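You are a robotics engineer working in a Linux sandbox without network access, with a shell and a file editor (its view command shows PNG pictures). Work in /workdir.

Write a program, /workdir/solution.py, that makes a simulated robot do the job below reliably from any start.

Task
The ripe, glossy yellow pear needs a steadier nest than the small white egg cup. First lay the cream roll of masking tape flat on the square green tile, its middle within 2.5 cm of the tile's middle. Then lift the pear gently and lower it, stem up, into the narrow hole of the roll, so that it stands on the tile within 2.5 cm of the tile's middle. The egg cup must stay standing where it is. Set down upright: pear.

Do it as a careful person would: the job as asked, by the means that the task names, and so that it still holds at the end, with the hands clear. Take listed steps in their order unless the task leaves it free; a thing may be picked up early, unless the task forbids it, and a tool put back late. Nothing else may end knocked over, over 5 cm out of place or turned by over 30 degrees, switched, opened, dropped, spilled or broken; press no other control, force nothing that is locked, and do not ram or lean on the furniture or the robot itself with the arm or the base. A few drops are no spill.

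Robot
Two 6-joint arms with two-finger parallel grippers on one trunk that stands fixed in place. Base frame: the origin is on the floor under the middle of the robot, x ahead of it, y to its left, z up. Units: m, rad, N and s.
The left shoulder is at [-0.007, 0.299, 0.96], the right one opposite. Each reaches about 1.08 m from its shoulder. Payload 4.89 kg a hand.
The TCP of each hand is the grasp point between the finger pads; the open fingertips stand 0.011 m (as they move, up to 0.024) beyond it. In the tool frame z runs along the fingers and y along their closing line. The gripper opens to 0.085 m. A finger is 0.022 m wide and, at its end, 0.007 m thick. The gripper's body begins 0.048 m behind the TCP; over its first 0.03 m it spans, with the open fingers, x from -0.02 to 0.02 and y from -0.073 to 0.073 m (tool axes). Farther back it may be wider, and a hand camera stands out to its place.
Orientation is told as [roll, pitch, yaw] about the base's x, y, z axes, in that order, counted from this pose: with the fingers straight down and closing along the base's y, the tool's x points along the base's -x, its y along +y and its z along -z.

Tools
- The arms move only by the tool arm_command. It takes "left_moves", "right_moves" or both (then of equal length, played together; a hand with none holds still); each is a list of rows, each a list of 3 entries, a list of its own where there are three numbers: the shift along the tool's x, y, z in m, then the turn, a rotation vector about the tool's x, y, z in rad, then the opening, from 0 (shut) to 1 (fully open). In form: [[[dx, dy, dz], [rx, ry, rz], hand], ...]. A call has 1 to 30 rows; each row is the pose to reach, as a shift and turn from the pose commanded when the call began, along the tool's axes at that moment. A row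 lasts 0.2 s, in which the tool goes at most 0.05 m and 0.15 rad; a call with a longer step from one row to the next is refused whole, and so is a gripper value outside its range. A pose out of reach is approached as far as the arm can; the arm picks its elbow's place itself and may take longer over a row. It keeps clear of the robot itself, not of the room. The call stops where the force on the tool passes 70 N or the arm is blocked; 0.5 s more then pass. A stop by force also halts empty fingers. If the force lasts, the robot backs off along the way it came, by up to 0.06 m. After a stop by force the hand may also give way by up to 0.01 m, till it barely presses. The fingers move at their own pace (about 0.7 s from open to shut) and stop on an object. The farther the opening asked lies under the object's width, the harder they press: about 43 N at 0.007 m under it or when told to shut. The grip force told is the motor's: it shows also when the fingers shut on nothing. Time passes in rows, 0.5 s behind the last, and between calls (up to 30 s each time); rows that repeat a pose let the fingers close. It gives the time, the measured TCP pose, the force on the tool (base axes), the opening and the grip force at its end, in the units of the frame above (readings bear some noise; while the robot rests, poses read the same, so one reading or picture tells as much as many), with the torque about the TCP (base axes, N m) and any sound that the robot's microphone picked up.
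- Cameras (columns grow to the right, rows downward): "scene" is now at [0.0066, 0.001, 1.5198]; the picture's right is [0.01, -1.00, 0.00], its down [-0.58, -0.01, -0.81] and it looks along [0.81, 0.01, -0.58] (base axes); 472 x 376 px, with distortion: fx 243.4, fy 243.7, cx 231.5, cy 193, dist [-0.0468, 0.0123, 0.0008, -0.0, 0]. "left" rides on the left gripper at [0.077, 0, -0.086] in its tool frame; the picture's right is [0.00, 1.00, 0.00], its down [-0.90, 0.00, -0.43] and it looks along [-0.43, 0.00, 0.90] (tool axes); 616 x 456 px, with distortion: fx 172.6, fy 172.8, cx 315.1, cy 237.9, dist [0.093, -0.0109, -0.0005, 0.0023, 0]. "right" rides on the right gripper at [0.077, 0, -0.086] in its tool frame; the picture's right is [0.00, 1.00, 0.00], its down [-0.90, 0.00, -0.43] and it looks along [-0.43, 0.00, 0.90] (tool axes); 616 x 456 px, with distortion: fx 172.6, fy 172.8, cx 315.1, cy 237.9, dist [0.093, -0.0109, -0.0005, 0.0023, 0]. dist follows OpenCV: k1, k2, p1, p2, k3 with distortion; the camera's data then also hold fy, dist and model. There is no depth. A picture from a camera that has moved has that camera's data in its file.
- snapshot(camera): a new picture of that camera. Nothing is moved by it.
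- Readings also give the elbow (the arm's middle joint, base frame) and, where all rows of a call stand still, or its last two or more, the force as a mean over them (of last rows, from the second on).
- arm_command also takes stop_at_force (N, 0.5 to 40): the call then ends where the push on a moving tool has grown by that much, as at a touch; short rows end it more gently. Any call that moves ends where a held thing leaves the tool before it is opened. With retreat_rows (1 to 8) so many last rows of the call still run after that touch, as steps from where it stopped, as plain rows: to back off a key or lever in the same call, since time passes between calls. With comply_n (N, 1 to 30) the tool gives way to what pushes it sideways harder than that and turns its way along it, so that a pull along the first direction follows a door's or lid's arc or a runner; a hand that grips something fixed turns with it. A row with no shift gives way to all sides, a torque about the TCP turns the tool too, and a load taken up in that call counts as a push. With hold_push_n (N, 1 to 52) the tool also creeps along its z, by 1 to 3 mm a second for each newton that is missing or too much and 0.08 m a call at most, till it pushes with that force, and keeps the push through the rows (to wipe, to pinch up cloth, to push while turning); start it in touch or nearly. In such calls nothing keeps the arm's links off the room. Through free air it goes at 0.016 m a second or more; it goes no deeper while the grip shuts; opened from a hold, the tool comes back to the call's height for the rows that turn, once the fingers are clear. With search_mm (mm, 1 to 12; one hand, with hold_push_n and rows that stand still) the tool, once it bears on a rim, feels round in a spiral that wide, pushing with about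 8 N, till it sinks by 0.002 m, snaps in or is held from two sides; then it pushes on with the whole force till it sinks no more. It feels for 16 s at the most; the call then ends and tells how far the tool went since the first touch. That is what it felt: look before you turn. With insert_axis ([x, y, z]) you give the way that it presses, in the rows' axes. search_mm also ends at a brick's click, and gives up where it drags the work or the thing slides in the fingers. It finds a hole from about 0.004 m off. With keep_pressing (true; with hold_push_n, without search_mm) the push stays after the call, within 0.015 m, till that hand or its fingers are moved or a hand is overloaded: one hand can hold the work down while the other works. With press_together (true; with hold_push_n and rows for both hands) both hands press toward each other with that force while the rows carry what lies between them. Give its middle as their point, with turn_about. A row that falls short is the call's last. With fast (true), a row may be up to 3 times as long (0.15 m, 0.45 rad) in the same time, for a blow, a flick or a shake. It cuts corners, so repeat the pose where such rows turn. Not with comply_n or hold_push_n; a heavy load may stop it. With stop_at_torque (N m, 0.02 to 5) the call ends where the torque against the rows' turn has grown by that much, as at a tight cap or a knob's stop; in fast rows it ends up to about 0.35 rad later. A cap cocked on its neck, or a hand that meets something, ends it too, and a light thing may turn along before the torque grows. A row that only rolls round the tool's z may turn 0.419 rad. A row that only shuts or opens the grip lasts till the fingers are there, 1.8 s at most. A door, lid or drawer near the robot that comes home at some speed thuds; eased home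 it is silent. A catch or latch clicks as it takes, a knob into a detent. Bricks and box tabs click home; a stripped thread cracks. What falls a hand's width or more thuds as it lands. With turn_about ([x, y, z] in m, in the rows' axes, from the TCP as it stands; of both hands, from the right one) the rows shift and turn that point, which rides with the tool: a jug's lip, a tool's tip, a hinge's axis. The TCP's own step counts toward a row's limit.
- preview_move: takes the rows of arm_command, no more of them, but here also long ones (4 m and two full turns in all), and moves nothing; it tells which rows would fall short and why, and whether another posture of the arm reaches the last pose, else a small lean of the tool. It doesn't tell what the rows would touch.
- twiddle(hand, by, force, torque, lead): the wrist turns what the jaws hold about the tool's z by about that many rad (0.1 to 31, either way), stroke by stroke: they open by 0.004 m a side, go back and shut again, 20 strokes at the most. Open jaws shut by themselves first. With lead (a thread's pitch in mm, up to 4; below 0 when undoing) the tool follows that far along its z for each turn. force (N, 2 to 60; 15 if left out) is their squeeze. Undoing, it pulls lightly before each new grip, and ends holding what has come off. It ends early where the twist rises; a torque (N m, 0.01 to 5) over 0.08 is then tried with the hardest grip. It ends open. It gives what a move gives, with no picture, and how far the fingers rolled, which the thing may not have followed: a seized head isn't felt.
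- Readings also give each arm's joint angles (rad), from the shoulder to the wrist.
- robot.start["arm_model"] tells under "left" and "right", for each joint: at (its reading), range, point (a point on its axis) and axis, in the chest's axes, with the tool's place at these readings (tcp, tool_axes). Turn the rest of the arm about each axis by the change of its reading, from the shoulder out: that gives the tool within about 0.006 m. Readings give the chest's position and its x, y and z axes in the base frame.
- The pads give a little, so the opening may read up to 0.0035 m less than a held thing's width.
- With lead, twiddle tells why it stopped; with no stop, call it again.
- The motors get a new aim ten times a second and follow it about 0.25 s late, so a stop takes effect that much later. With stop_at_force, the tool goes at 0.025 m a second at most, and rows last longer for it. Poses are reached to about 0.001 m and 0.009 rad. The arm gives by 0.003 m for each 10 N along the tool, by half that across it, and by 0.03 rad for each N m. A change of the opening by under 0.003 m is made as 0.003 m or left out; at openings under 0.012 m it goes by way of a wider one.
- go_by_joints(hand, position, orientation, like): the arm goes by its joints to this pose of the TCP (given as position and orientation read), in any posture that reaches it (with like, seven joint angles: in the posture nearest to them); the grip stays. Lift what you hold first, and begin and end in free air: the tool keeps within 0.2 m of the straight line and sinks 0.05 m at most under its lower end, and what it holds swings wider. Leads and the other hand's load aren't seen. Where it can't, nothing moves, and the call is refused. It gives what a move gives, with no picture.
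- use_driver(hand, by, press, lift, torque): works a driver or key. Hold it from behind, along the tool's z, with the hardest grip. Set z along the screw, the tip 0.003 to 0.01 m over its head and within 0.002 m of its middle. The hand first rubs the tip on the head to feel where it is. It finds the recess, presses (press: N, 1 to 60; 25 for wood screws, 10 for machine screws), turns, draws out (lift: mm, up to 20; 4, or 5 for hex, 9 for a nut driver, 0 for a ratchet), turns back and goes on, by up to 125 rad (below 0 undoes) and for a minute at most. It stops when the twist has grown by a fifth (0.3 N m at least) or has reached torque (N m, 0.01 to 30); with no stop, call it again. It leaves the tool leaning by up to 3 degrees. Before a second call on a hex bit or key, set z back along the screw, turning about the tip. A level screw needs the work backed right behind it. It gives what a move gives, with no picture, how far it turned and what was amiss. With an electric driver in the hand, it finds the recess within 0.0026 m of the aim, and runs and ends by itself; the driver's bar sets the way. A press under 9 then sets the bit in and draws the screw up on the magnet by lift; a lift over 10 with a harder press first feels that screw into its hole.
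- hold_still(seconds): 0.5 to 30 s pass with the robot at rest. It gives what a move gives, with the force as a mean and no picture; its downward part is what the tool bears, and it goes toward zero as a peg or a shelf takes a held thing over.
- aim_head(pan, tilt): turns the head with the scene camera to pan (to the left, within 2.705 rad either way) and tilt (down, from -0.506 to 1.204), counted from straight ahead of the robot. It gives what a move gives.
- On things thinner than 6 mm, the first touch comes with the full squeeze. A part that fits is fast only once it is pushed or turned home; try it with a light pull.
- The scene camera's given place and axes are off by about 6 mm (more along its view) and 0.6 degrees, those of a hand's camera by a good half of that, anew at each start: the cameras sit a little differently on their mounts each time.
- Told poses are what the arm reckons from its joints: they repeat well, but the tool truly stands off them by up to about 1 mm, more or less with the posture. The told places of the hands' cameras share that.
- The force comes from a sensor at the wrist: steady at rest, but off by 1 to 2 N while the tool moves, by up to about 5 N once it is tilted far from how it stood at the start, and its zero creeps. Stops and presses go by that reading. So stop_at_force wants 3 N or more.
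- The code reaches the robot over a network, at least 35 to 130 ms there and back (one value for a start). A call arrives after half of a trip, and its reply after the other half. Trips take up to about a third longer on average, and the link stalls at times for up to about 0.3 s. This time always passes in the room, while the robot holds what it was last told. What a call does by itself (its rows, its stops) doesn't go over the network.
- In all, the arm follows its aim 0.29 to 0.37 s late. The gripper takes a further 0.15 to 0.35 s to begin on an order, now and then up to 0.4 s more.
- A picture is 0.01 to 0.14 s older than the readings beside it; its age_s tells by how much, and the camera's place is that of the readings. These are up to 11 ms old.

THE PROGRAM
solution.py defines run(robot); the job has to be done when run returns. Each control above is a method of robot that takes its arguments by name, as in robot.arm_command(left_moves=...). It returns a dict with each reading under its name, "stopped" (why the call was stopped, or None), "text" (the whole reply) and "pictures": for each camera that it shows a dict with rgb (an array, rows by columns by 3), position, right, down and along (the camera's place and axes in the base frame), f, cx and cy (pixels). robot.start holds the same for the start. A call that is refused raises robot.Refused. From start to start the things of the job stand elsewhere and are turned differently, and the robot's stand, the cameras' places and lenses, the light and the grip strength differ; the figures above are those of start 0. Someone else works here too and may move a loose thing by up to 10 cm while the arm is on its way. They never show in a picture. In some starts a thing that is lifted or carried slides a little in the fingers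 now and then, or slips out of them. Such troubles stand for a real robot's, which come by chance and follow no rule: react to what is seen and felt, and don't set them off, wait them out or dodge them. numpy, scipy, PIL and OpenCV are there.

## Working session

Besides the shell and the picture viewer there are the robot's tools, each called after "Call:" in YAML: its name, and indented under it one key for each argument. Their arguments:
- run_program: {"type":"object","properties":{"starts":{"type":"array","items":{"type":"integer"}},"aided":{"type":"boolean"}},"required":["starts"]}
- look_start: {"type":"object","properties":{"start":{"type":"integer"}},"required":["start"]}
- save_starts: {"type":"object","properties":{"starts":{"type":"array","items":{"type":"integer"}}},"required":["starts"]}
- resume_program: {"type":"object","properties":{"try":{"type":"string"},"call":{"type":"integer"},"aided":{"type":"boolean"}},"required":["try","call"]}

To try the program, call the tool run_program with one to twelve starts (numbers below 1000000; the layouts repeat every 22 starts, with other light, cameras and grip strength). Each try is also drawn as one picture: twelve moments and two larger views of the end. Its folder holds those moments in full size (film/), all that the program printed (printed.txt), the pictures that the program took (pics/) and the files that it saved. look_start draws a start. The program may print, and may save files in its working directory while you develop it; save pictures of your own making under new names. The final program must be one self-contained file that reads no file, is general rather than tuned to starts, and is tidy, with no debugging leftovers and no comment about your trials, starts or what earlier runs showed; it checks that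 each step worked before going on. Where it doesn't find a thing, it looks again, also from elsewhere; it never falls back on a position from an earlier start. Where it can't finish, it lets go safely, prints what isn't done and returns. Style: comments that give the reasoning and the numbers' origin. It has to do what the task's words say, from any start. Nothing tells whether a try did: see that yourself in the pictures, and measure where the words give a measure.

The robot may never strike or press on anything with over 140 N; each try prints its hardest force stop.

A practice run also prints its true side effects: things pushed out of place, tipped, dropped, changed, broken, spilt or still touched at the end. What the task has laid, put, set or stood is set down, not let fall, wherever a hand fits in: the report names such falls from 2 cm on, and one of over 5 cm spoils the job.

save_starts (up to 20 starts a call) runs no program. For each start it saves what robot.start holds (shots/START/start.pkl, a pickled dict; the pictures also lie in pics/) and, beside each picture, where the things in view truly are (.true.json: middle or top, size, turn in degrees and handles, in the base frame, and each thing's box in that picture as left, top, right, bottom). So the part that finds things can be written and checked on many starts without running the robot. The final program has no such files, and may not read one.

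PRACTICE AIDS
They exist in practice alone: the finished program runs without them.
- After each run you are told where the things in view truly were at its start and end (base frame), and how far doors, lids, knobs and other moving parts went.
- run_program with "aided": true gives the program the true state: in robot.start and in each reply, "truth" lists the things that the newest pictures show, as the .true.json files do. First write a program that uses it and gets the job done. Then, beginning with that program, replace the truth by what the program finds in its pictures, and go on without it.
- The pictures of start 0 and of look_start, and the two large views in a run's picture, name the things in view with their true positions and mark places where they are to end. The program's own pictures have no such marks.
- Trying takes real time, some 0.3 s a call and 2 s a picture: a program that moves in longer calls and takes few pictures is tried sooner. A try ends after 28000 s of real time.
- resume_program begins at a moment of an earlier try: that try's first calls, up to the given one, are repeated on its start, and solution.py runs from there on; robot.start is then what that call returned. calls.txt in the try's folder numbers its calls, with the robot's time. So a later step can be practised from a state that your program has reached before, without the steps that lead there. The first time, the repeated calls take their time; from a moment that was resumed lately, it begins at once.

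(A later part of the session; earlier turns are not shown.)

Call:
run_program:
  starts: [200,201,202,203,204,205,206,207,208,209,210]
  aided: false

```text
start 200: the program ran to its end; ended at 142 s after 74 calls; force stops 0; side effects: none; picture: runs/038_start200/film.png
truly, at the start (base frame, m): masking tape roll middle [0.596, 0.275, 0.947], turned 0.0 degrees; wall tile middle [0.808, -0.102, 0.924], turned 22.0 degrees; pear middle [0.699, -0.354, 1.028], turned 54.0 degrees; egg cup middle [0.702, -0.35, 0.951], turned 53.0 degrees; steel scourer middle [0.684, 0.17, 0.942]
truly, at the end (base frame, m): masking tape roll middle [0.807, -0.103, 0.953], turned -4.0 degrees; wall tile middle [0.808, -0.102, 0.924], turned 22.0 degrees; pear middle [0.807, -0.104, 0.977], turned 72.0 degrees; egg cup middle [0.702, -0.351, 0.951], turned 53.0 degrees
truly, parts that move: tap spout turns from -45 (shut) to 50 (open) degrees: 0 at the start, 0 to 0 on the way, 0 at the end; tap lever turns from 0 (shut) to 28 (open) degrees: -0 at the start, -0 to -0 on the way, -0 at the end; upper sink drawer slides from 0 (shut) to 380 (open) mm: 0 at the start, 0 to 0 on the way, 0 at the end
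Done: the pear stands in the roll on the tile.

start 201: the program ran to its end; ended at 149 s after 77 calls; force stops 0; side effects: none; picture: runs/038_start201/film.png
truly, at the start (base frame, m): masking tape roll middle [0.646, 0.325, 0.947], turned 0.0 degrees; wall tile middle [0.673, -0.03, 0.924], turned 54.0 degrees; pear middle [0.945, -0.27, 1.028], turned 58.0 degrees; egg cup middle [0.948, -0.266, 0.951], turned 57.0 degrees; steel scourer middle [0.734, 0.22, 0.942]
truly, at the end (base frame, m): masking tape roll middle [0.673, -0.029, 0.953], turned -30.0 degrees; wall tile middle [0.673, -0.03, 0.924], turned 54.0 degrees; pear middle [0.674, -0.029, 0.977], turned 83.0 degrees; egg cup middle [0.948, -0.266, 0.951], turned 58.0 degrees
truly, parts that move: tap spout turns from -45 (shut) to 50 (open) degrees: 0 at the start, 0 to 0 on the way, 0 at the end; tap lever turns from 0 (shut) to 28 (open) degrees: -0 at the start, -0 to -0 on the way, -0 at the end; upper sink drawer slides from 0 (shut) to 380 (open) mm: 0 at the start, 0 to 0 on the way, 0 at the end
Done: the pear stands in the roll on the tile.

start 202: the program ran to its end; ended at 141 s after 77 calls; force stops 0; side effects: pear was let fall 2 cm into its place; picture: runs/038_start202/film.png
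truly, at the start (base frame, m): masking tape roll middle [0.646, 0.225, 0.947], turned 0.0 degrees; wall tile middle [0.724, -0.168, 0.924], turned 162.0 degrees; pear middle [0.78, -0.481, 1.028], turned 110.0 degrees; egg cup middle [0.778, -0.476, 0.951], turned 110.0 degrees
truly, at the end (base frame, m): masking tape roll middle [0.724, -0.167, 0.953], turned -16.0 degrees; wall tile middle [0.724, -0.168, 0.924], turned 162.0 degrees; pear middle [0.725, -0.167, 0.977], turned 138.0 degrees; egg cup middle [0.778, -0.476, 0.951], turned 110.0 degrees
truly, parts that move: tap spout turns from -45 (shut) to 50 (open) degrees: 0 at the start, 0 to 0 on the way, 0 at the end; upper sink drawer slides from 0 (shut) to 380 (open) mm: 0 at the start, 0 to 0 on the way, 0 at the end
Done: the pear stands in the roll on the tile.

start 203: the program ran to its end; ended at 145 s after 74 calls; force stops 0; side effects: none; picture: runs/038_start203/film.png
truly, at the start (base frame, m): masking tape roll middle [0.646, 0.225, 0.947], turned 0.0 degrees; wall tile middle [0.68, -0.139, 0.924], turned 124.0 degrees; pear middle [0.829, -0.318, 1.028], turned 77.0 degrees; egg cup middle [0.83, -0.313, 0.951], turned 76.0 degrees; steel scourer middle [0.734, 0.12, 0.942]
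truly, at the end (base frame, m): masking tape roll middle [0.68, -0.138, 0.953], turned -28.0 degrees; wall tile middle [0.68, -0.139, 0.924], turned 124.0 degrees; pear middle [0.682, -0.138, 0.977], turned 89.0 degrees; egg cup middle [0.83, -0.313, 0.951], turned 76.0 degrees
truly, parts that move: tap spout turns from -45 (shut) to 50 (open) degrees: 0 at the start, 0 to 0 on the way, 0 at the end; tap lever turns from 0 (shut) to 28 (open) degrees: -0 at the start, -0 to -0 on the way, -0 at the end; upper sink drawer slides from 0 (shut) to 380 (open) mm: 0 at the start, 0 to 0 on the way, 0 at the end
Done: the pear stands in the roll on the tile.

start 204: the program ran to its end; ended at 153 s after 75 calls; force stops 0; side effects: none; picture: runs/038_start204/film.png
truly, at the start (base frame, m): masking tape roll middle [0.646, 0.325, 0.947], turned 0.0 degrees; wall tile middle [0.722, -0.092, 0.924], turned -130.0 degrees; pear middle [0.924, -0.357, 1.028], turned 52.0 degrees; egg cup middle [0.927, -0.353, 0.951], turned 51.0 degrees
truly, at the end (base frame, m): masking tape roll middle [0.723, -0.091, 0.953], turned -35.0 degrees; wall tile middle [0.722, -0.092, 0.924], turned -130.0 degrees; pear middle [0.724, -0.093, 0.977], turned 77.0 degrees; egg cup middle [0.927, -0.353, 0.951], turned 51.0 degrees
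truly, parts that move: tap spout turns from -45 (shut) to 50 (open) degrees: 0 at the start, 0 to 0 on the way, 0 at the end; tap lever turns from 0 (shut) to 28 (open) degrees: -0 at the start, -0 to -0 on the way, -0 at the end; upper sink drawer slides from 0 (shut) to 380 (open) mm: 0 at the start, 0 to 0 on the way, 0 at the end; kettle lid turns from 0 (shut) to 82 (open) degrees: -0 at the start, -0 to -0 on the way, -0 at the end
Done: the pear stands in the roll on the tile.

start 205: the program ran to its end; ended at 146 s after 75 calls; force stops 0; side effects: none; picture: runs/038_start205/film.png
truly, at the start (base frame, m): masking tape roll middle [0.646, 0.325, 0.947], turned 0.0 degrees; wall tile middle [0.694, -0.019, 0.924], turned 169.0 degrees; pear middle [0.95, -0.299, 1.028], turned 129.0 degrees; egg cup middle [0.946, -0.295, 0.951], turned 129.0 degrees; steel scourer middle [0.734, 0.22, 0.942]
truly, at the end (base frame, m): masking tape roll middle [0.696, -0.017, 0.953], turned -29.0 degrees; wall tile middle [0.694, -0.019, 0.924], turned 169.0 degrees; pear middle [0.698, -0.019, 0.977], turned 151.0 degrees; egg cup middle [0.947, -0.296, 0.951], turned 128.0 degrees
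truly, parts that move: tap spout turns from -45 (shut) to 50 (open) degrees: 0 at the start, 0 to 0 on the way, 0 at the end; tap lever turns from 0 (shut) to 28 (open) degrees: -0 at the start, -0 to -0 on the way, -0 at the end; upper sink drawer slides from 0 (shut) to 380 (open) mm: 0 at the start, 0 to 0 on the way, 0 at the end
Done: the pear stands in the roll on the tile.

start 206: the program ran to its end; ended at 150 s after 76 calls; force stops 0; side effects: none; picture: runs/038_start206/film.png
truly, at the start (base frame, m): masking tape roll middle [0.646, 0.325, 0.947], turned 0.0 degrees; wall tile middle [0.782, -0.008, 0.926], turned -32.0 degrees; pear middle [0.766, -0.225, 1.028], turned -178.0 degrees; egg cup middle [0.761, -0.225, 0.951], turned -178.0 degrees
truly, at the end (base frame, m): masking tape roll middle [0.783, -0.006, 0.955], turned -12.0 degrees; wall tile middle [0.782, -0.008, 0.926], turned -32.0 degrees; pear middle [0.784, -0.004, 0.978], turned -165.0 degrees; egg cup middle [0.761, -0.224, 0.951], turned -178.0 degrees
truly, parts that move: tap spout turns from -45 (shut) to 50 (open) degrees: 0 at the start, 0 to 0 on the way, 0 at the end; tap lever turns from 0 (shut) to 28 (open) degrees: -0 at the start, -0 to -0 on the way, -0 at the end; upper sink drawer slides from 0 (shut) to 380 (open) mm: 0 at the start, 0 to 0 on the way, 0 at the end
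Done: the pear stands in the roll on the tile.

start 207: the program ran to its end; ended at 158 s after 76 calls; force stops 0; side effects: none; picture: runs/038_start207/film.png
truly, at the start (base frame, m): masking tape roll middle [0.646, 0.275, 0.947], turned 0.0 degrees; wall tile middle [0.721, -0.146, 0.924], turned -117.0 degrees; pear middle [0.673, -0.577, 1.028], turned 136.0 degrees; egg cup middle [0.669, -0.573, 0.951], turned 135.0 degrees
truly, at the end (base frame, m): masking tape roll middle [0.721, -0.146, 0.953], turned 8.0 degrees; wall tile middle [0.721, -0.146, 0.924], turned -117.0 degrees; pear middle [0.722, -0.144, 0.977], turned 179.0 degrees; egg cup middle [0.67, -0.572, 0.951], turned 136.0 degrees
truly, parts that move: tap spout turns from -45 (shut) to 50 (open) degrees: 0 at the start, 0 to 0 on the way, 0 at the end; tap lever turns from 0 (shut) to 28 (open) degrees: -0 at the start, -0 to -0 on the way, -0 at the end; upper sink drawer slides from 0 (shut) to 380 (open) mm: 0 at the start, 0 to 0 on the way, 0 at the end; kettle lid turns from 0 (shut) to 82 (open) degrees: -0 at the start, -0 to -0 on the way, -0 at the end; kettle switch turns from 0 (shut) to 14 (open) degrees: 0 at the start, 0 to 0 on the way, 0 at the end
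Done: the pear stands in the roll on the tile.

start 208: the program ran to its end; ended at 144 s after 74 calls; force stops 0; side effects: none; picture: runs/038_start208/film.png
truly, at the start (base frame, m): masking tape roll middle [0.596, 0.325, 0.947], turned 0.0 degrees; wall tile middle [0.653, -0.171, 0.924], turned -175.0 degrees; pear middle [0.946, -0.071, 1.028], turned -150.0 degrees; egg cup middle [0.942, -0.073, 0.951], turned -151.0 degrees
truly, at the end (base frame, m): masking tape roll middle [0.651, -0.167, 0.953], turned -40.0 degrees; wall tile middle [0.653, -0.171, 0.924], turned -175.0 degrees; pear middle [0.651, -0.166, 0.977], turned -148.0 degrees; egg cup middle [0.942, -0.073, 0.951], turned -150.0 degrees
truly, parts that move: tap spout turns from -45 (shut) to 50 (open) degrees: 0 at the start, 0 to 0 on the way, 0 at the end; tap lever turns from 0 (shut) to 28 (open) degrees: -0 at the start, -0 to -0 on the way, -0 at the end; upper sink drawer slides from 0 (shut) to 380 (open) mm: 0 at the start, 0 to 0 on the way, 0 at the end
Done: the pear stands in the roll on the tile.

start 209: the program ran to its end; ended at 142 s after 74 calls; force stops 0; side effects: none; picture: runs/038_start209/film.png
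truly, at the start (base frame, m): masking tape roll middle [0.696, 0.275, 0.947], turned 0.0 degrees; wall tile middle [0.821, -0.098, 0.924], turned -10.0 degrees; pear middle [0.902, -0.203, 1.028], turned 178.0 degrees; egg cup middle [0.897, -0.203, 0.951], turned 178.0 degrees
truly, at the end (base frame, m): masking tape roll middle [0.821, -0.097, 0.953], turned 5.0 degrees; wall tile middle [0.821, -0.098, 0.924], turned -10.0 degrees; pear middle [0.822, -0.096, 0.977], turned -177.0 degrees; egg cup middle [0.897, -0.202, 0.951], turned 178.0 degrees
truly, parts that move: tap spout turns from -45 (shut) to 50 (open) degrees: 0 at the start, 0 to 0 on the way, 0 at the end; tap lever turns from 0 (shut) to 28 (open) degrees: -0 at the start, -0 to -0 on the way, -0 at the end; upper sink drawer slides from 0 (shut) to 380 (open) mm: 0 at the start, 0 to 0 on the way, 0 at the end
Done: the pear stands in the roll on the tile.

start 210: the program ran to its end; ended at 149 s after 75 calls; force stops 0; side effects: none; picture: runs/038_start210/film.png
truly, at the start (base frame, m): masking tape roll middle [0.646, 0.325, 0.947], turned 0.0 degrees; wall tile middle [0.688, -0.181, 0.924], turned -45.0 degrees; pear middle [0.75, -0.376, 1.028], turned 39.0 degrees; egg cup middle [0.754, -0.372, 0.951], turned 39.0 degrees; steel scourer middle [0.734, 0.22, 0.942]
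truly, at the end (base frame, m): masking tape roll middle [0.688, -0.181, 0.953], turned -14.0 degrees; wall tile middle [0.688, -0.181, 0.924], turned -44.0 degrees; pear middle [0.69, -0.18, 0.977], turned 56.0 degrees; egg cup middle [0.754, -0.373, 0.951], turned 39.0 degrees
truly, parts that move: tap spout turns from -45 (shut) to 50 (open) degrees: 0 at the start, 0 to 0 on the way, 0 at the end; tap lever turns from 0 (shut) to 28 (open) degrees: -0 at the start, -0 to -0 on the way, -0 at the end; upper sink drawer slides from 0 (shut) to 380 (open) mm: 0 at the start, 0 to 0 on the way, 0 at the end
Done: the pear stands in the roll on the tile.
```

Call:
run_program:
  starts: [211,212,213,214,215,216,217,218,219,220,221]
  aided: false

```text
start 211: the program ran to its end; ended at 146 s after 74 calls; force stops 0; side effects: pear was let fall 2 cm into its place; picture: runs/039_start211/film.png
truly, at the start (base frame, m): masking tape roll middle [0.646, 0.275, 0.947], turned 0.0 degrees; wall tile middle [0.755, -0.156, 0.924], turned 177.0 degrees; pear middle [0.879, -0.413, 1.028], turned -32.0 degrees; egg cup middle [0.883, -0.416, 0.951], turned -33.0 degrees
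truly, at the end (base frame, m): masking tape roll middle [0.753, -0.156, 0.953], turned -1.0 degrees; wall tile middle [0.755, -0.156, 0.924], turned 177.0 degrees; pear middle [0.755, -0.155, 0.977], turned -9.0 degrees; egg cup middle [0.883, -0.416, 0.951], turned -33.0 degrees
truly, parts that move: tap spout turns from -45 (shut) to 50 (open) degrees: 0 at the start, 0 to 0 on the way, 0 at the end; tap lever turns from 0 (shut) to 28 (open) degrees: -0 at the start, -0 to -0 on the way, -0 at the end; upper sink drawer slides from 0 (shut) to 380 (open) mm: 0 at the start, 0 to 0 on the way, 0 at the end; kettle lid turns from 0 (shut) to 82 (open) degrees: -0 at the start, -0 to -0 on the way, -0 at the end
Done: the pear stands in the roll on the tile.

start 212: the program ran to its end; ended at 147 s after 75 calls; force stops 0; side effects: none; picture: runs/039_start212/film.png
truly, at the start (base frame, m): masking tape roll middle [0.596, 0.275, 0.947], turned 0.0 degrees; wall tile middle [0.669, -0.199, 0.924], turned 66.0 degrees; pear middle [0.668, -0.31, 1.028], turned -72.0 degrees; egg cup middle [0.669, -0.315, 0.951], turned -73.0 degrees; steel scourer middle [0.684, 0.17, 0.942]
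truly, at the end (base frame, m): masking tape roll middle [0.668, -0.198, 0.953], turned 2.0 degrees; wall tile middle [0.669, -0.199, 0.924], turned 66.0 degrees; pear middle [0.669, -0.198, 0.977], turned -82.0 degrees; egg cup middle [0.669, -0.315, 0.951], turned -73.0 degrees
truly, parts that move: tap spout turns from -45 (shut) to 50 (open) degrees: 0 at the start, 0 to 0 on the way, 0 at the end; tap lever turns from 0 (shut) to 28 (open) degrees: -0 at the start, -0 to -0 on the way, -0 at the end; upper sink drawer slides from 0 (shut) to 380 (open) mm: 0 at the start, 0 to 0 on the way, 0 at the end
Done: the pear stands in the roll on the tile.

start 213: the program ran to its end; ended at 152 s after 77 calls; force stops 0; side effects: none; picture: runs/039_start213/film.png
truly, at the start (base frame, m): masking tape roll middle [0.596, 0.275, 0.947], turned 0.0 degrees; wall tile middle [0.609, -0.211, 0.924], turned 64.0 degrees; pear middle [0.751, -0.366, 1.028], turned -35.0 degrees; egg cup middle [0.755, -0.369, 0.951], turned -36.0 degrees
truly, at the end (base frame, m): masking tape roll middle [0.608, -0.21, 0.953], turned -35.0 degrees; wall tile middle [0.609, -0.211, 0.924], turned 64.0 degrees; pear middle [0.608, -0.21, 0.977], turned -24.0 degrees; egg cup middle [0.755, -0.369, 0.951], turned -36.0 degrees
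truly, parts that move: tap spout turns from -45 (shut) to 50 (open) degrees: 0 at the start, 0 to 0 on the way, 0 at the end; tap lever turns from 0 (shut) to 28 (open) degrees: -0 at the start, -0 to -0 on the way, -0 at the end; upper sink drawer slides from 0 (shut) to 380 (open) mm: 0 at the start, 0 to 0 on the way, 0 at the end
Done: the pear stands in the roll on the tile.

start 214: the program ran to its end; ended at 156 s after 75 calls; force stops 0; side effects: pear was let fall 2 cm into its place; picture: runs/039_start214/film.png
truly, at the start (base frame, m): masking tape roll middle [0.696, 0.325, 0.947], turned 0.0 degrees; wall tile middle [0.827, -0.112, 0.924], turned -111.0 degrees; pear middle [0.751, -0.407, 1.028], turned 152.0 degrees; egg cup middle [0.747, -0.404, 0.951], turned 151.0 degrees
truly, at the end (base frame, m): masking tape roll middle [0.824, -0.11, 0.953], turned -19.0 degrees; wall tile middle [0.827, -0.112, 0.924], turned -111.0 degrees; pear middle [0.825, -0.111, 0.977], turned 173.0 degrees; egg cup middle [0.747, -0.404, 0.951], turned 150.0 degrees
truly, parts that move: tap spout turns from -45 (shut) to 50 (open) degrees: 0 at the start, 0 to 0 on the way, 0 at the end; tap lever turns from 0 (shut) to 28 (open) degrees: -0 at the start, -0 to -0 on the way, -0 at the end; upper sink drawer slides from 0 (shut) to 380 (open) mm: 0 at the start, 0 to 0 on the way, 0 at the end
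Done: the pear stands in the roll on the tile.

start 215: the program ran to its end; ended at 153 s after 77 calls; force stops 0; side effects: none; picture: runs/039_start215/film.png
truly, at the start (base frame, m): masking tape roll middle [0.646, 0.275, 0.947], turned 0.0 degrees; wall tile middle [0.72, -0.088, 0.924], turned 98.0 degrees; pear middle [0.934, -0.308, 1.028], turned -120.0 degrees; egg cup middle [0.931, -0.313, 0.951], turned -121.0 degrees; steel scourer middle [0.734, 0.17, 0.942]
truly, at the end (base frame, m): masking tape roll middle [0.719, -0.087, 0.953], turned -32.0 degrees; wall tile middle [0.72, -0.088, 0.924], turned 98.0 degrees; pear middle [0.72, -0.085, 0.977], turned -103.0 degrees; egg cup middle [0.932, -0.312, 0.951], turned -121.0 degrees
truly, parts that move: tap spout turns from -45 (shut) to 50 (open) degrees: 0 at the start, 0 to 0 on the way, 0 at the end; tap lever turns from 0 (shut) to 28 (open) degrees: -0 at the start, -0 to -0 on the way, -0 at the end; upper sink drawer slides from 0 (shut) to 380 (open) mm: 0 at the start, 0 to 0 on the way, 0 at the end
Done: the pear stands in the roll on the tile.

start 216: the program ran to its end; ended at 155 s after 74 calls; force stops 0; side effects: pear was let fall 2 cm into its place; picture: runs/039_start216/film.png
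truly, at the start (base frame, m): masking tape roll middle [0.596, 0.325, 0.947], turned 0.0 degrees; wall tile middle [0.71, -0.09, 0.924], turned 28.0 degrees; pear middle [1.028, -0.356, 1.028], turned -166.0 degrees; egg cup middle [1.023, -0.357, 0.951], turned -167.0 degrees
truly, at the end (base frame, m): masking tape roll middle [0.709, -0.086, 0.953], turned -33.0 degrees; wall tile middle [0.71, -0.09, 0.924], turned 28.0 degrees; pear middle [0.71, -0.085, 0.977], turned -142.0 degrees; egg cup middle [1.023, -0.357, 0.951], turned -167.0 degrees
truly, parts that move: tap spout turns from -45 (shut) to 50 (open) degrees: 0 at the start, 0 to 0 on the way, 0 at the end; tap lever turns from 0 (shut) to 28 (open) degrees: -0 at the start, -0 to -0 on the way, -0 at the end; upper sink drawer slides from 0 (shut) to 380 (open) mm: 0 at the start, 0 to 0 on the way, 0 at the end; kettle lid turns from 0 (shut) to 82 (open) degrees: -0 at the start, -0 to -0 on the way, -0 at the end
Done: the pear stands in the roll on the tile.

start 217: the program ran to its end; ended at 159 s after 77 calls; force stops 0; side effects: pear was let fall 2 cm into its place; picture: runs/039_start217/film.png
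truly, at the start (base frame, m): masking tape roll middle [0.696, 0.275, 0.947], turned 0.0 degrees; wall tile middle [0.725, -0.109, 0.924], turned -120.0 degrees; pear middle [0.759, -0.396, 1.026], turned 81.0 degrees; egg cup middle [0.76, -0.387, 0.951], turned 84.0 degrees
truly, at the end (base frame, m): masking tape roll middle [0.724, -0.109, 0.953], turned -23.0 degrees; wall tile middle [0.725, -0.109, 0.924], turned -120.0 degrees; pear middle [0.726, -0.11, 0.977], turned 162.0 degrees; egg cup middle [0.761, -0.387, 0.951], turned 85.0 degrees
truly, parts that move: tap spout turns from -45 (shut) to 50 (open) degrees: 0 at the start, 0 to 0 on the way, 0 at the end; tap lever turns from 0 (shut) to 28 (open) degrees: -0 at the start, -0 to -0 on the way, -0 at the end; upper sink drawer slides from 0 (shut) to 380 (open) mm: 0 at the start, 0 to 0 on the way, 0 at the end
Done: the pear stands in the roll on the tile.

start 218: the program ran to its end; ended at 152 s after 78 calls; force stops 0; side effects: none; picture: runs/039_start218/film.png
truly, at the start (base frame, m): masking tape roll middle [0.696, 0.275, 0.947], turned 0.0 degrees; wall tile middle [0.752, -0.055, 0.924], turned 92.0 degrees; pear middle [1.037, -0.429, 1.028], turned 49.0 degrees; egg cup middle [1.04, -0.425, 0.951], turned 48.0 degrees; steel scourer middle [0.784, 0.17, 0.942]
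truly, at the end (base frame, m): masking tape roll middle [0.751, -0.056, 0.953], turned -22.0 degrees; wall tile middle [0.752, -0.055, 0.924], turned 92.0 degrees; pear middle [0.752, -0.057, 0.977], turned 78.0 degrees; egg cup middle [1.04, -0.426, 0.951], turned 48.0 degrees
truly, parts that move: tap spout turns from -45 (shut) to 50 (open) degrees: 0 at the start, 0 to 0 on the way, 0 at the end; tap lever turns from 0 (shut) to 28 (open) degrees: -0 at the start, -0 to -0 on the way, -0 at the end; upper sink drawer slides from 0 (shut) to 380 (open) mm: 0 at the start, 0 to 0 on the way, 0 at the end; kettle lid turns from 0 (shut) to 82 (open) degrees: -0 at the start, -0 to -0 on the way, -0 at the end
Done: the pear stands in the roll on the tile.

start 219: the program ran to its end; ended at 142 s after 74 calls; force stops 0; side effects: pear was let fall 2 cm into its place; picture: runs/039_start219/film.png
truly, at the start (base frame, m): masking tape roll middle [0.696, 0.275, 0.947], turned 0.0 degrees; wall tile middle [0.742, -0.044, 0.926], turned 104.0 degrees; pear middle [0.878, -0.227, 1.028], turned 136.0 degrees; egg cup middle [0.874, -0.223, 0.951], turned 136.0 degrees
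truly, at the end (base frame, m): masking tape roll middle [0.743, -0.043, 0.955], turned -36.0 degrees; wall tile middle [0.742, -0.044, 0.926], turned 104.0 degrees; pear middle [0.743, -0.045, 0.978], turned 149.0 degrees; egg cup middle [0.874, -0.223, 0.951], turned 136.0 degrees
truly, parts that move: tap spout turns from -45 (shut) to 50 (open) degrees: 0 at the start, 0 to 0 on the way, 0 at the end; tap lever turns from 0 (shut) to 28 (open) degrees: -0 at the start, -0 to -0 on the way, -0 at the end; upper sink drawer slides from 0 (shut) to 380 (open) mm: 0 at the start, 0 to 0 on the way, 0 at the end
Done: the pear stands in the roll on the tile.

start 220: the program ran to its end; ended at 148 s after 74 calls; force stops 0; side effects: none; picture: runs/039_start220/film.png
truly, at the start (base frame, m): masking tape roll middle [0.696, 0.225, 0.947], turned 0.0 degrees; wall tile middle [0.698, -0.194, 0.924], turned 167.0 degrees; pear middle [0.816, -0.199, 1.028], turned -46.0 degrees; egg cup middle [0.82, -0.203, 0.951], turned -47.0 degrees
truly, at the end (base frame, m): masking tape roll middle [0.698, -0.196, 0.953], turned 46.0 degrees; wall tile middle [0.698, -0.194, 0.924], turned 167.0 degrees; pear middle [0.7, -0.195, 0.977], turned -44.0 degrees; egg cup middle [0.82, -0.202, 0.951], turned -46.0 degrees
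truly, parts that move: tap spout turns from -45 (shut) to 50 (open) degrees: 0 at the start, 0 to 0 on the way, 0 at the end; tap lever turns from 0 (shut) to 28 (open) degrees: -0 at the start, -0 to -0 on the way, -0 at the end; upper sink drawer slides from 0 (shut) to 380 (open) mm: 0 at the start, 0 to 0 on the way, 0 at the end
Done: the pear stands in the roll on the tile.

start 221: the program ran to its end; ended at 146 s after 74 calls; force stops 0; side effects: none; picture: runs/039_start221/film.png
truly, at the start (base frame, m): masking tape roll middle [0.646, 0.225, 0.947], turned 0.0 degrees; wall tile middle [0.812, -0.168, 0.924], turned 111.0 degrees; pear middle [1.028, -0.194, 1.028], turned 11.0 degrees; egg cup middle [1.033, -0.193, 0.951], turned 11.0 degrees
truly, at the end (base frame, m): masking tape roll middle [0.812, -0.168, 0.953], turned 22.0 degrees; wall tile middle [0.812, -0.168, 0.924], turned 111.0 degrees; pear middle [0.814, -0.169, 0.977], turned 19.0 degrees; egg cup middle [1.034, -0.192, 0.951], turned 11.0 degrees
truly, parts that move: tap spout turns from -45 (shut) to 50 (open) degrees: 0 at the start, 0 to 0 on the way, 0 at the end; upper sink drawer slides from 0 (shut) to 380 (open) mm: 0 at the start, 0 to 0 on the way, 0 at the end; tap lever turns from 0 (shut) to 28 (open) degrees: -0 at the start, -0 to -0 on the way, -0 at the end
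Done: the pear stands in the roll on the tile.
```

```bash
cd /workdir/dev; cat > t38.py <<'E'
import glob,json,cv2,numpy as np
ims=[]
for d in sorted(glob.glob('/workdir/runs/03[89]_start*'),key=lambda x:int(x.split('start')[-1])):
    f=sorted(glob.glob(d+'/pics/*_right.png')+glob.glob(d+'/pics/*_left.png'))[-2]
    im=cv2.imread(f)[::-1,::-1]; h,w=im.shape[:2]
    c=cv2.resize(im[h//2-110:h//2+90,w//2-110:w//2+110].copy(),(264,240))
    cv2.putText(c,d.split('start')[-1],(4,18),0,0.6,(255,255,255),2); ims.append(c)
ims+=[np.zeros_like(ims[0])]*2
cv2.imwrite('a.png',np.vstack([np.hstack(ims[i:i+6]) for i in range(0,24,6)]))
E
python3 t38.py; cmp ../solution.py ../runs/039_start221/solution.py && echo "solution.py is the file that was tried"
```

```text
solution.py is the file that was tried
```

View /workdir/dev/a.png

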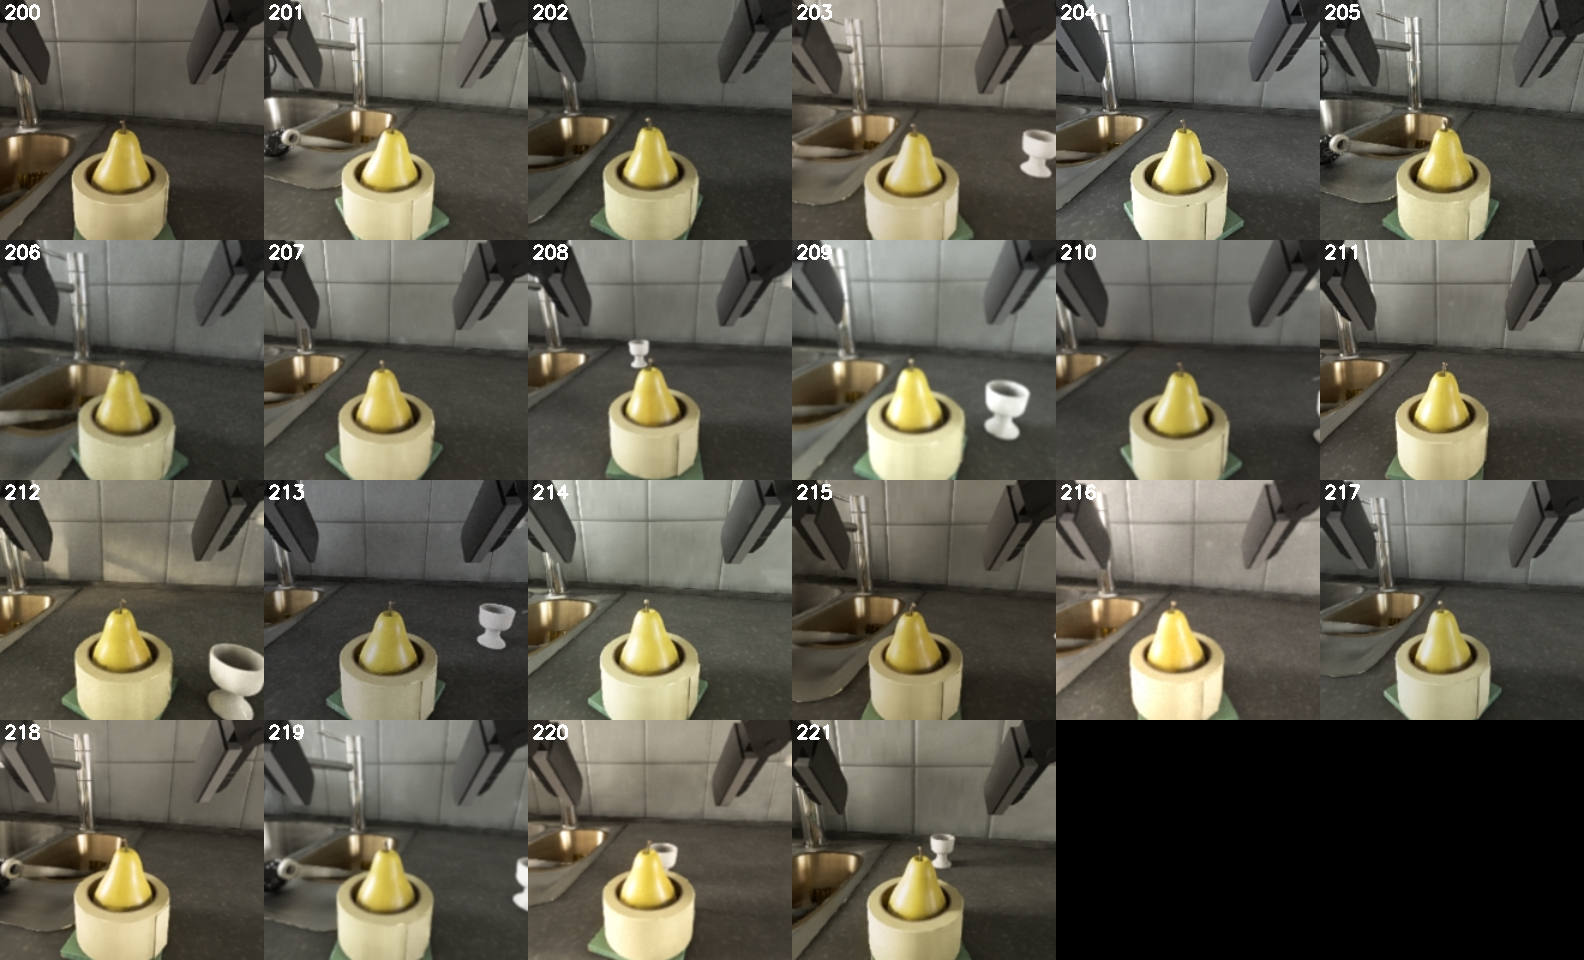

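View /workdir/runs/039_start217/film.png

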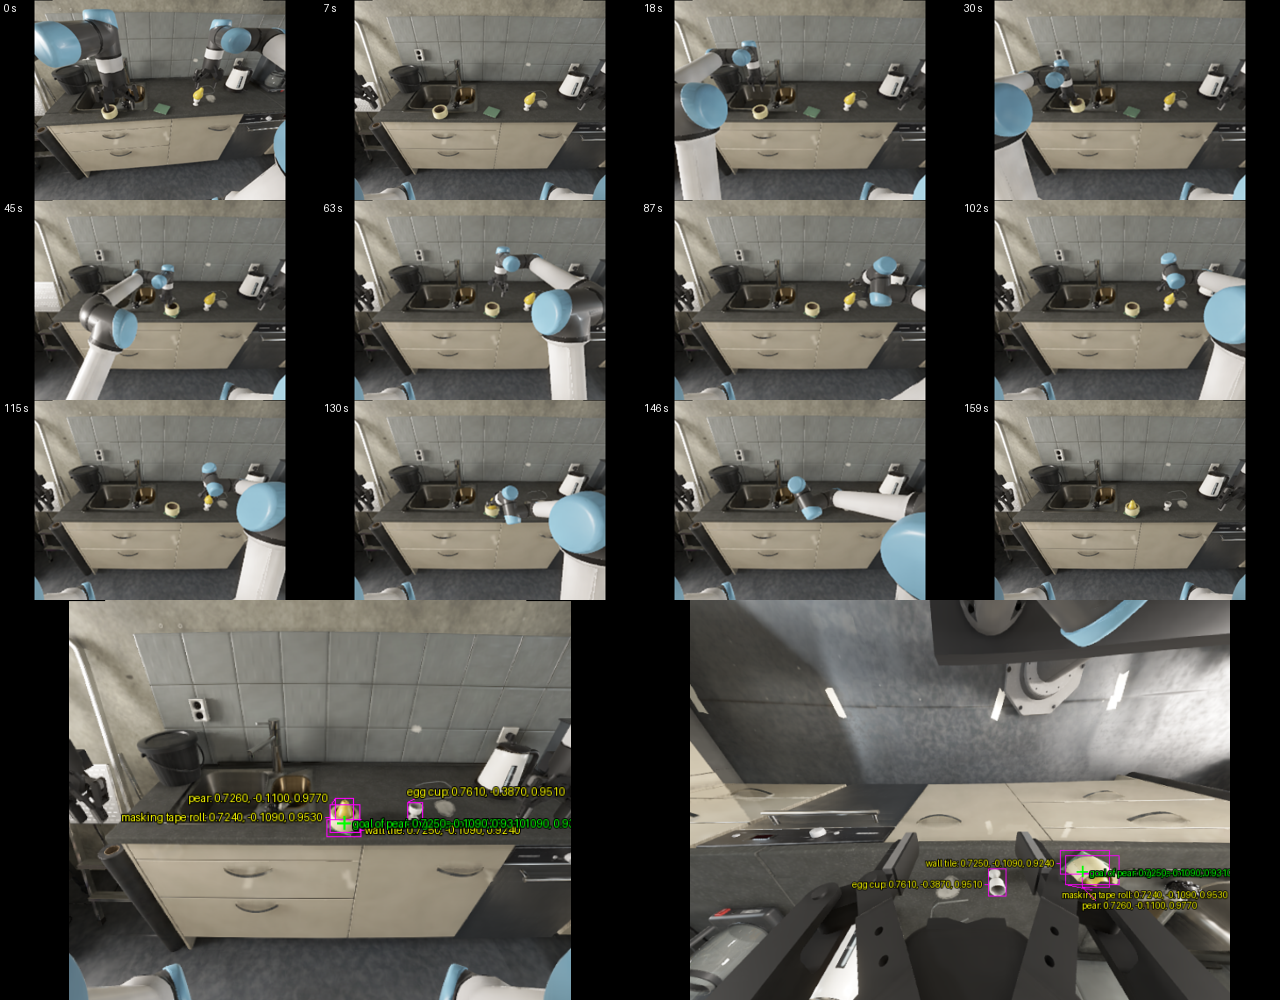

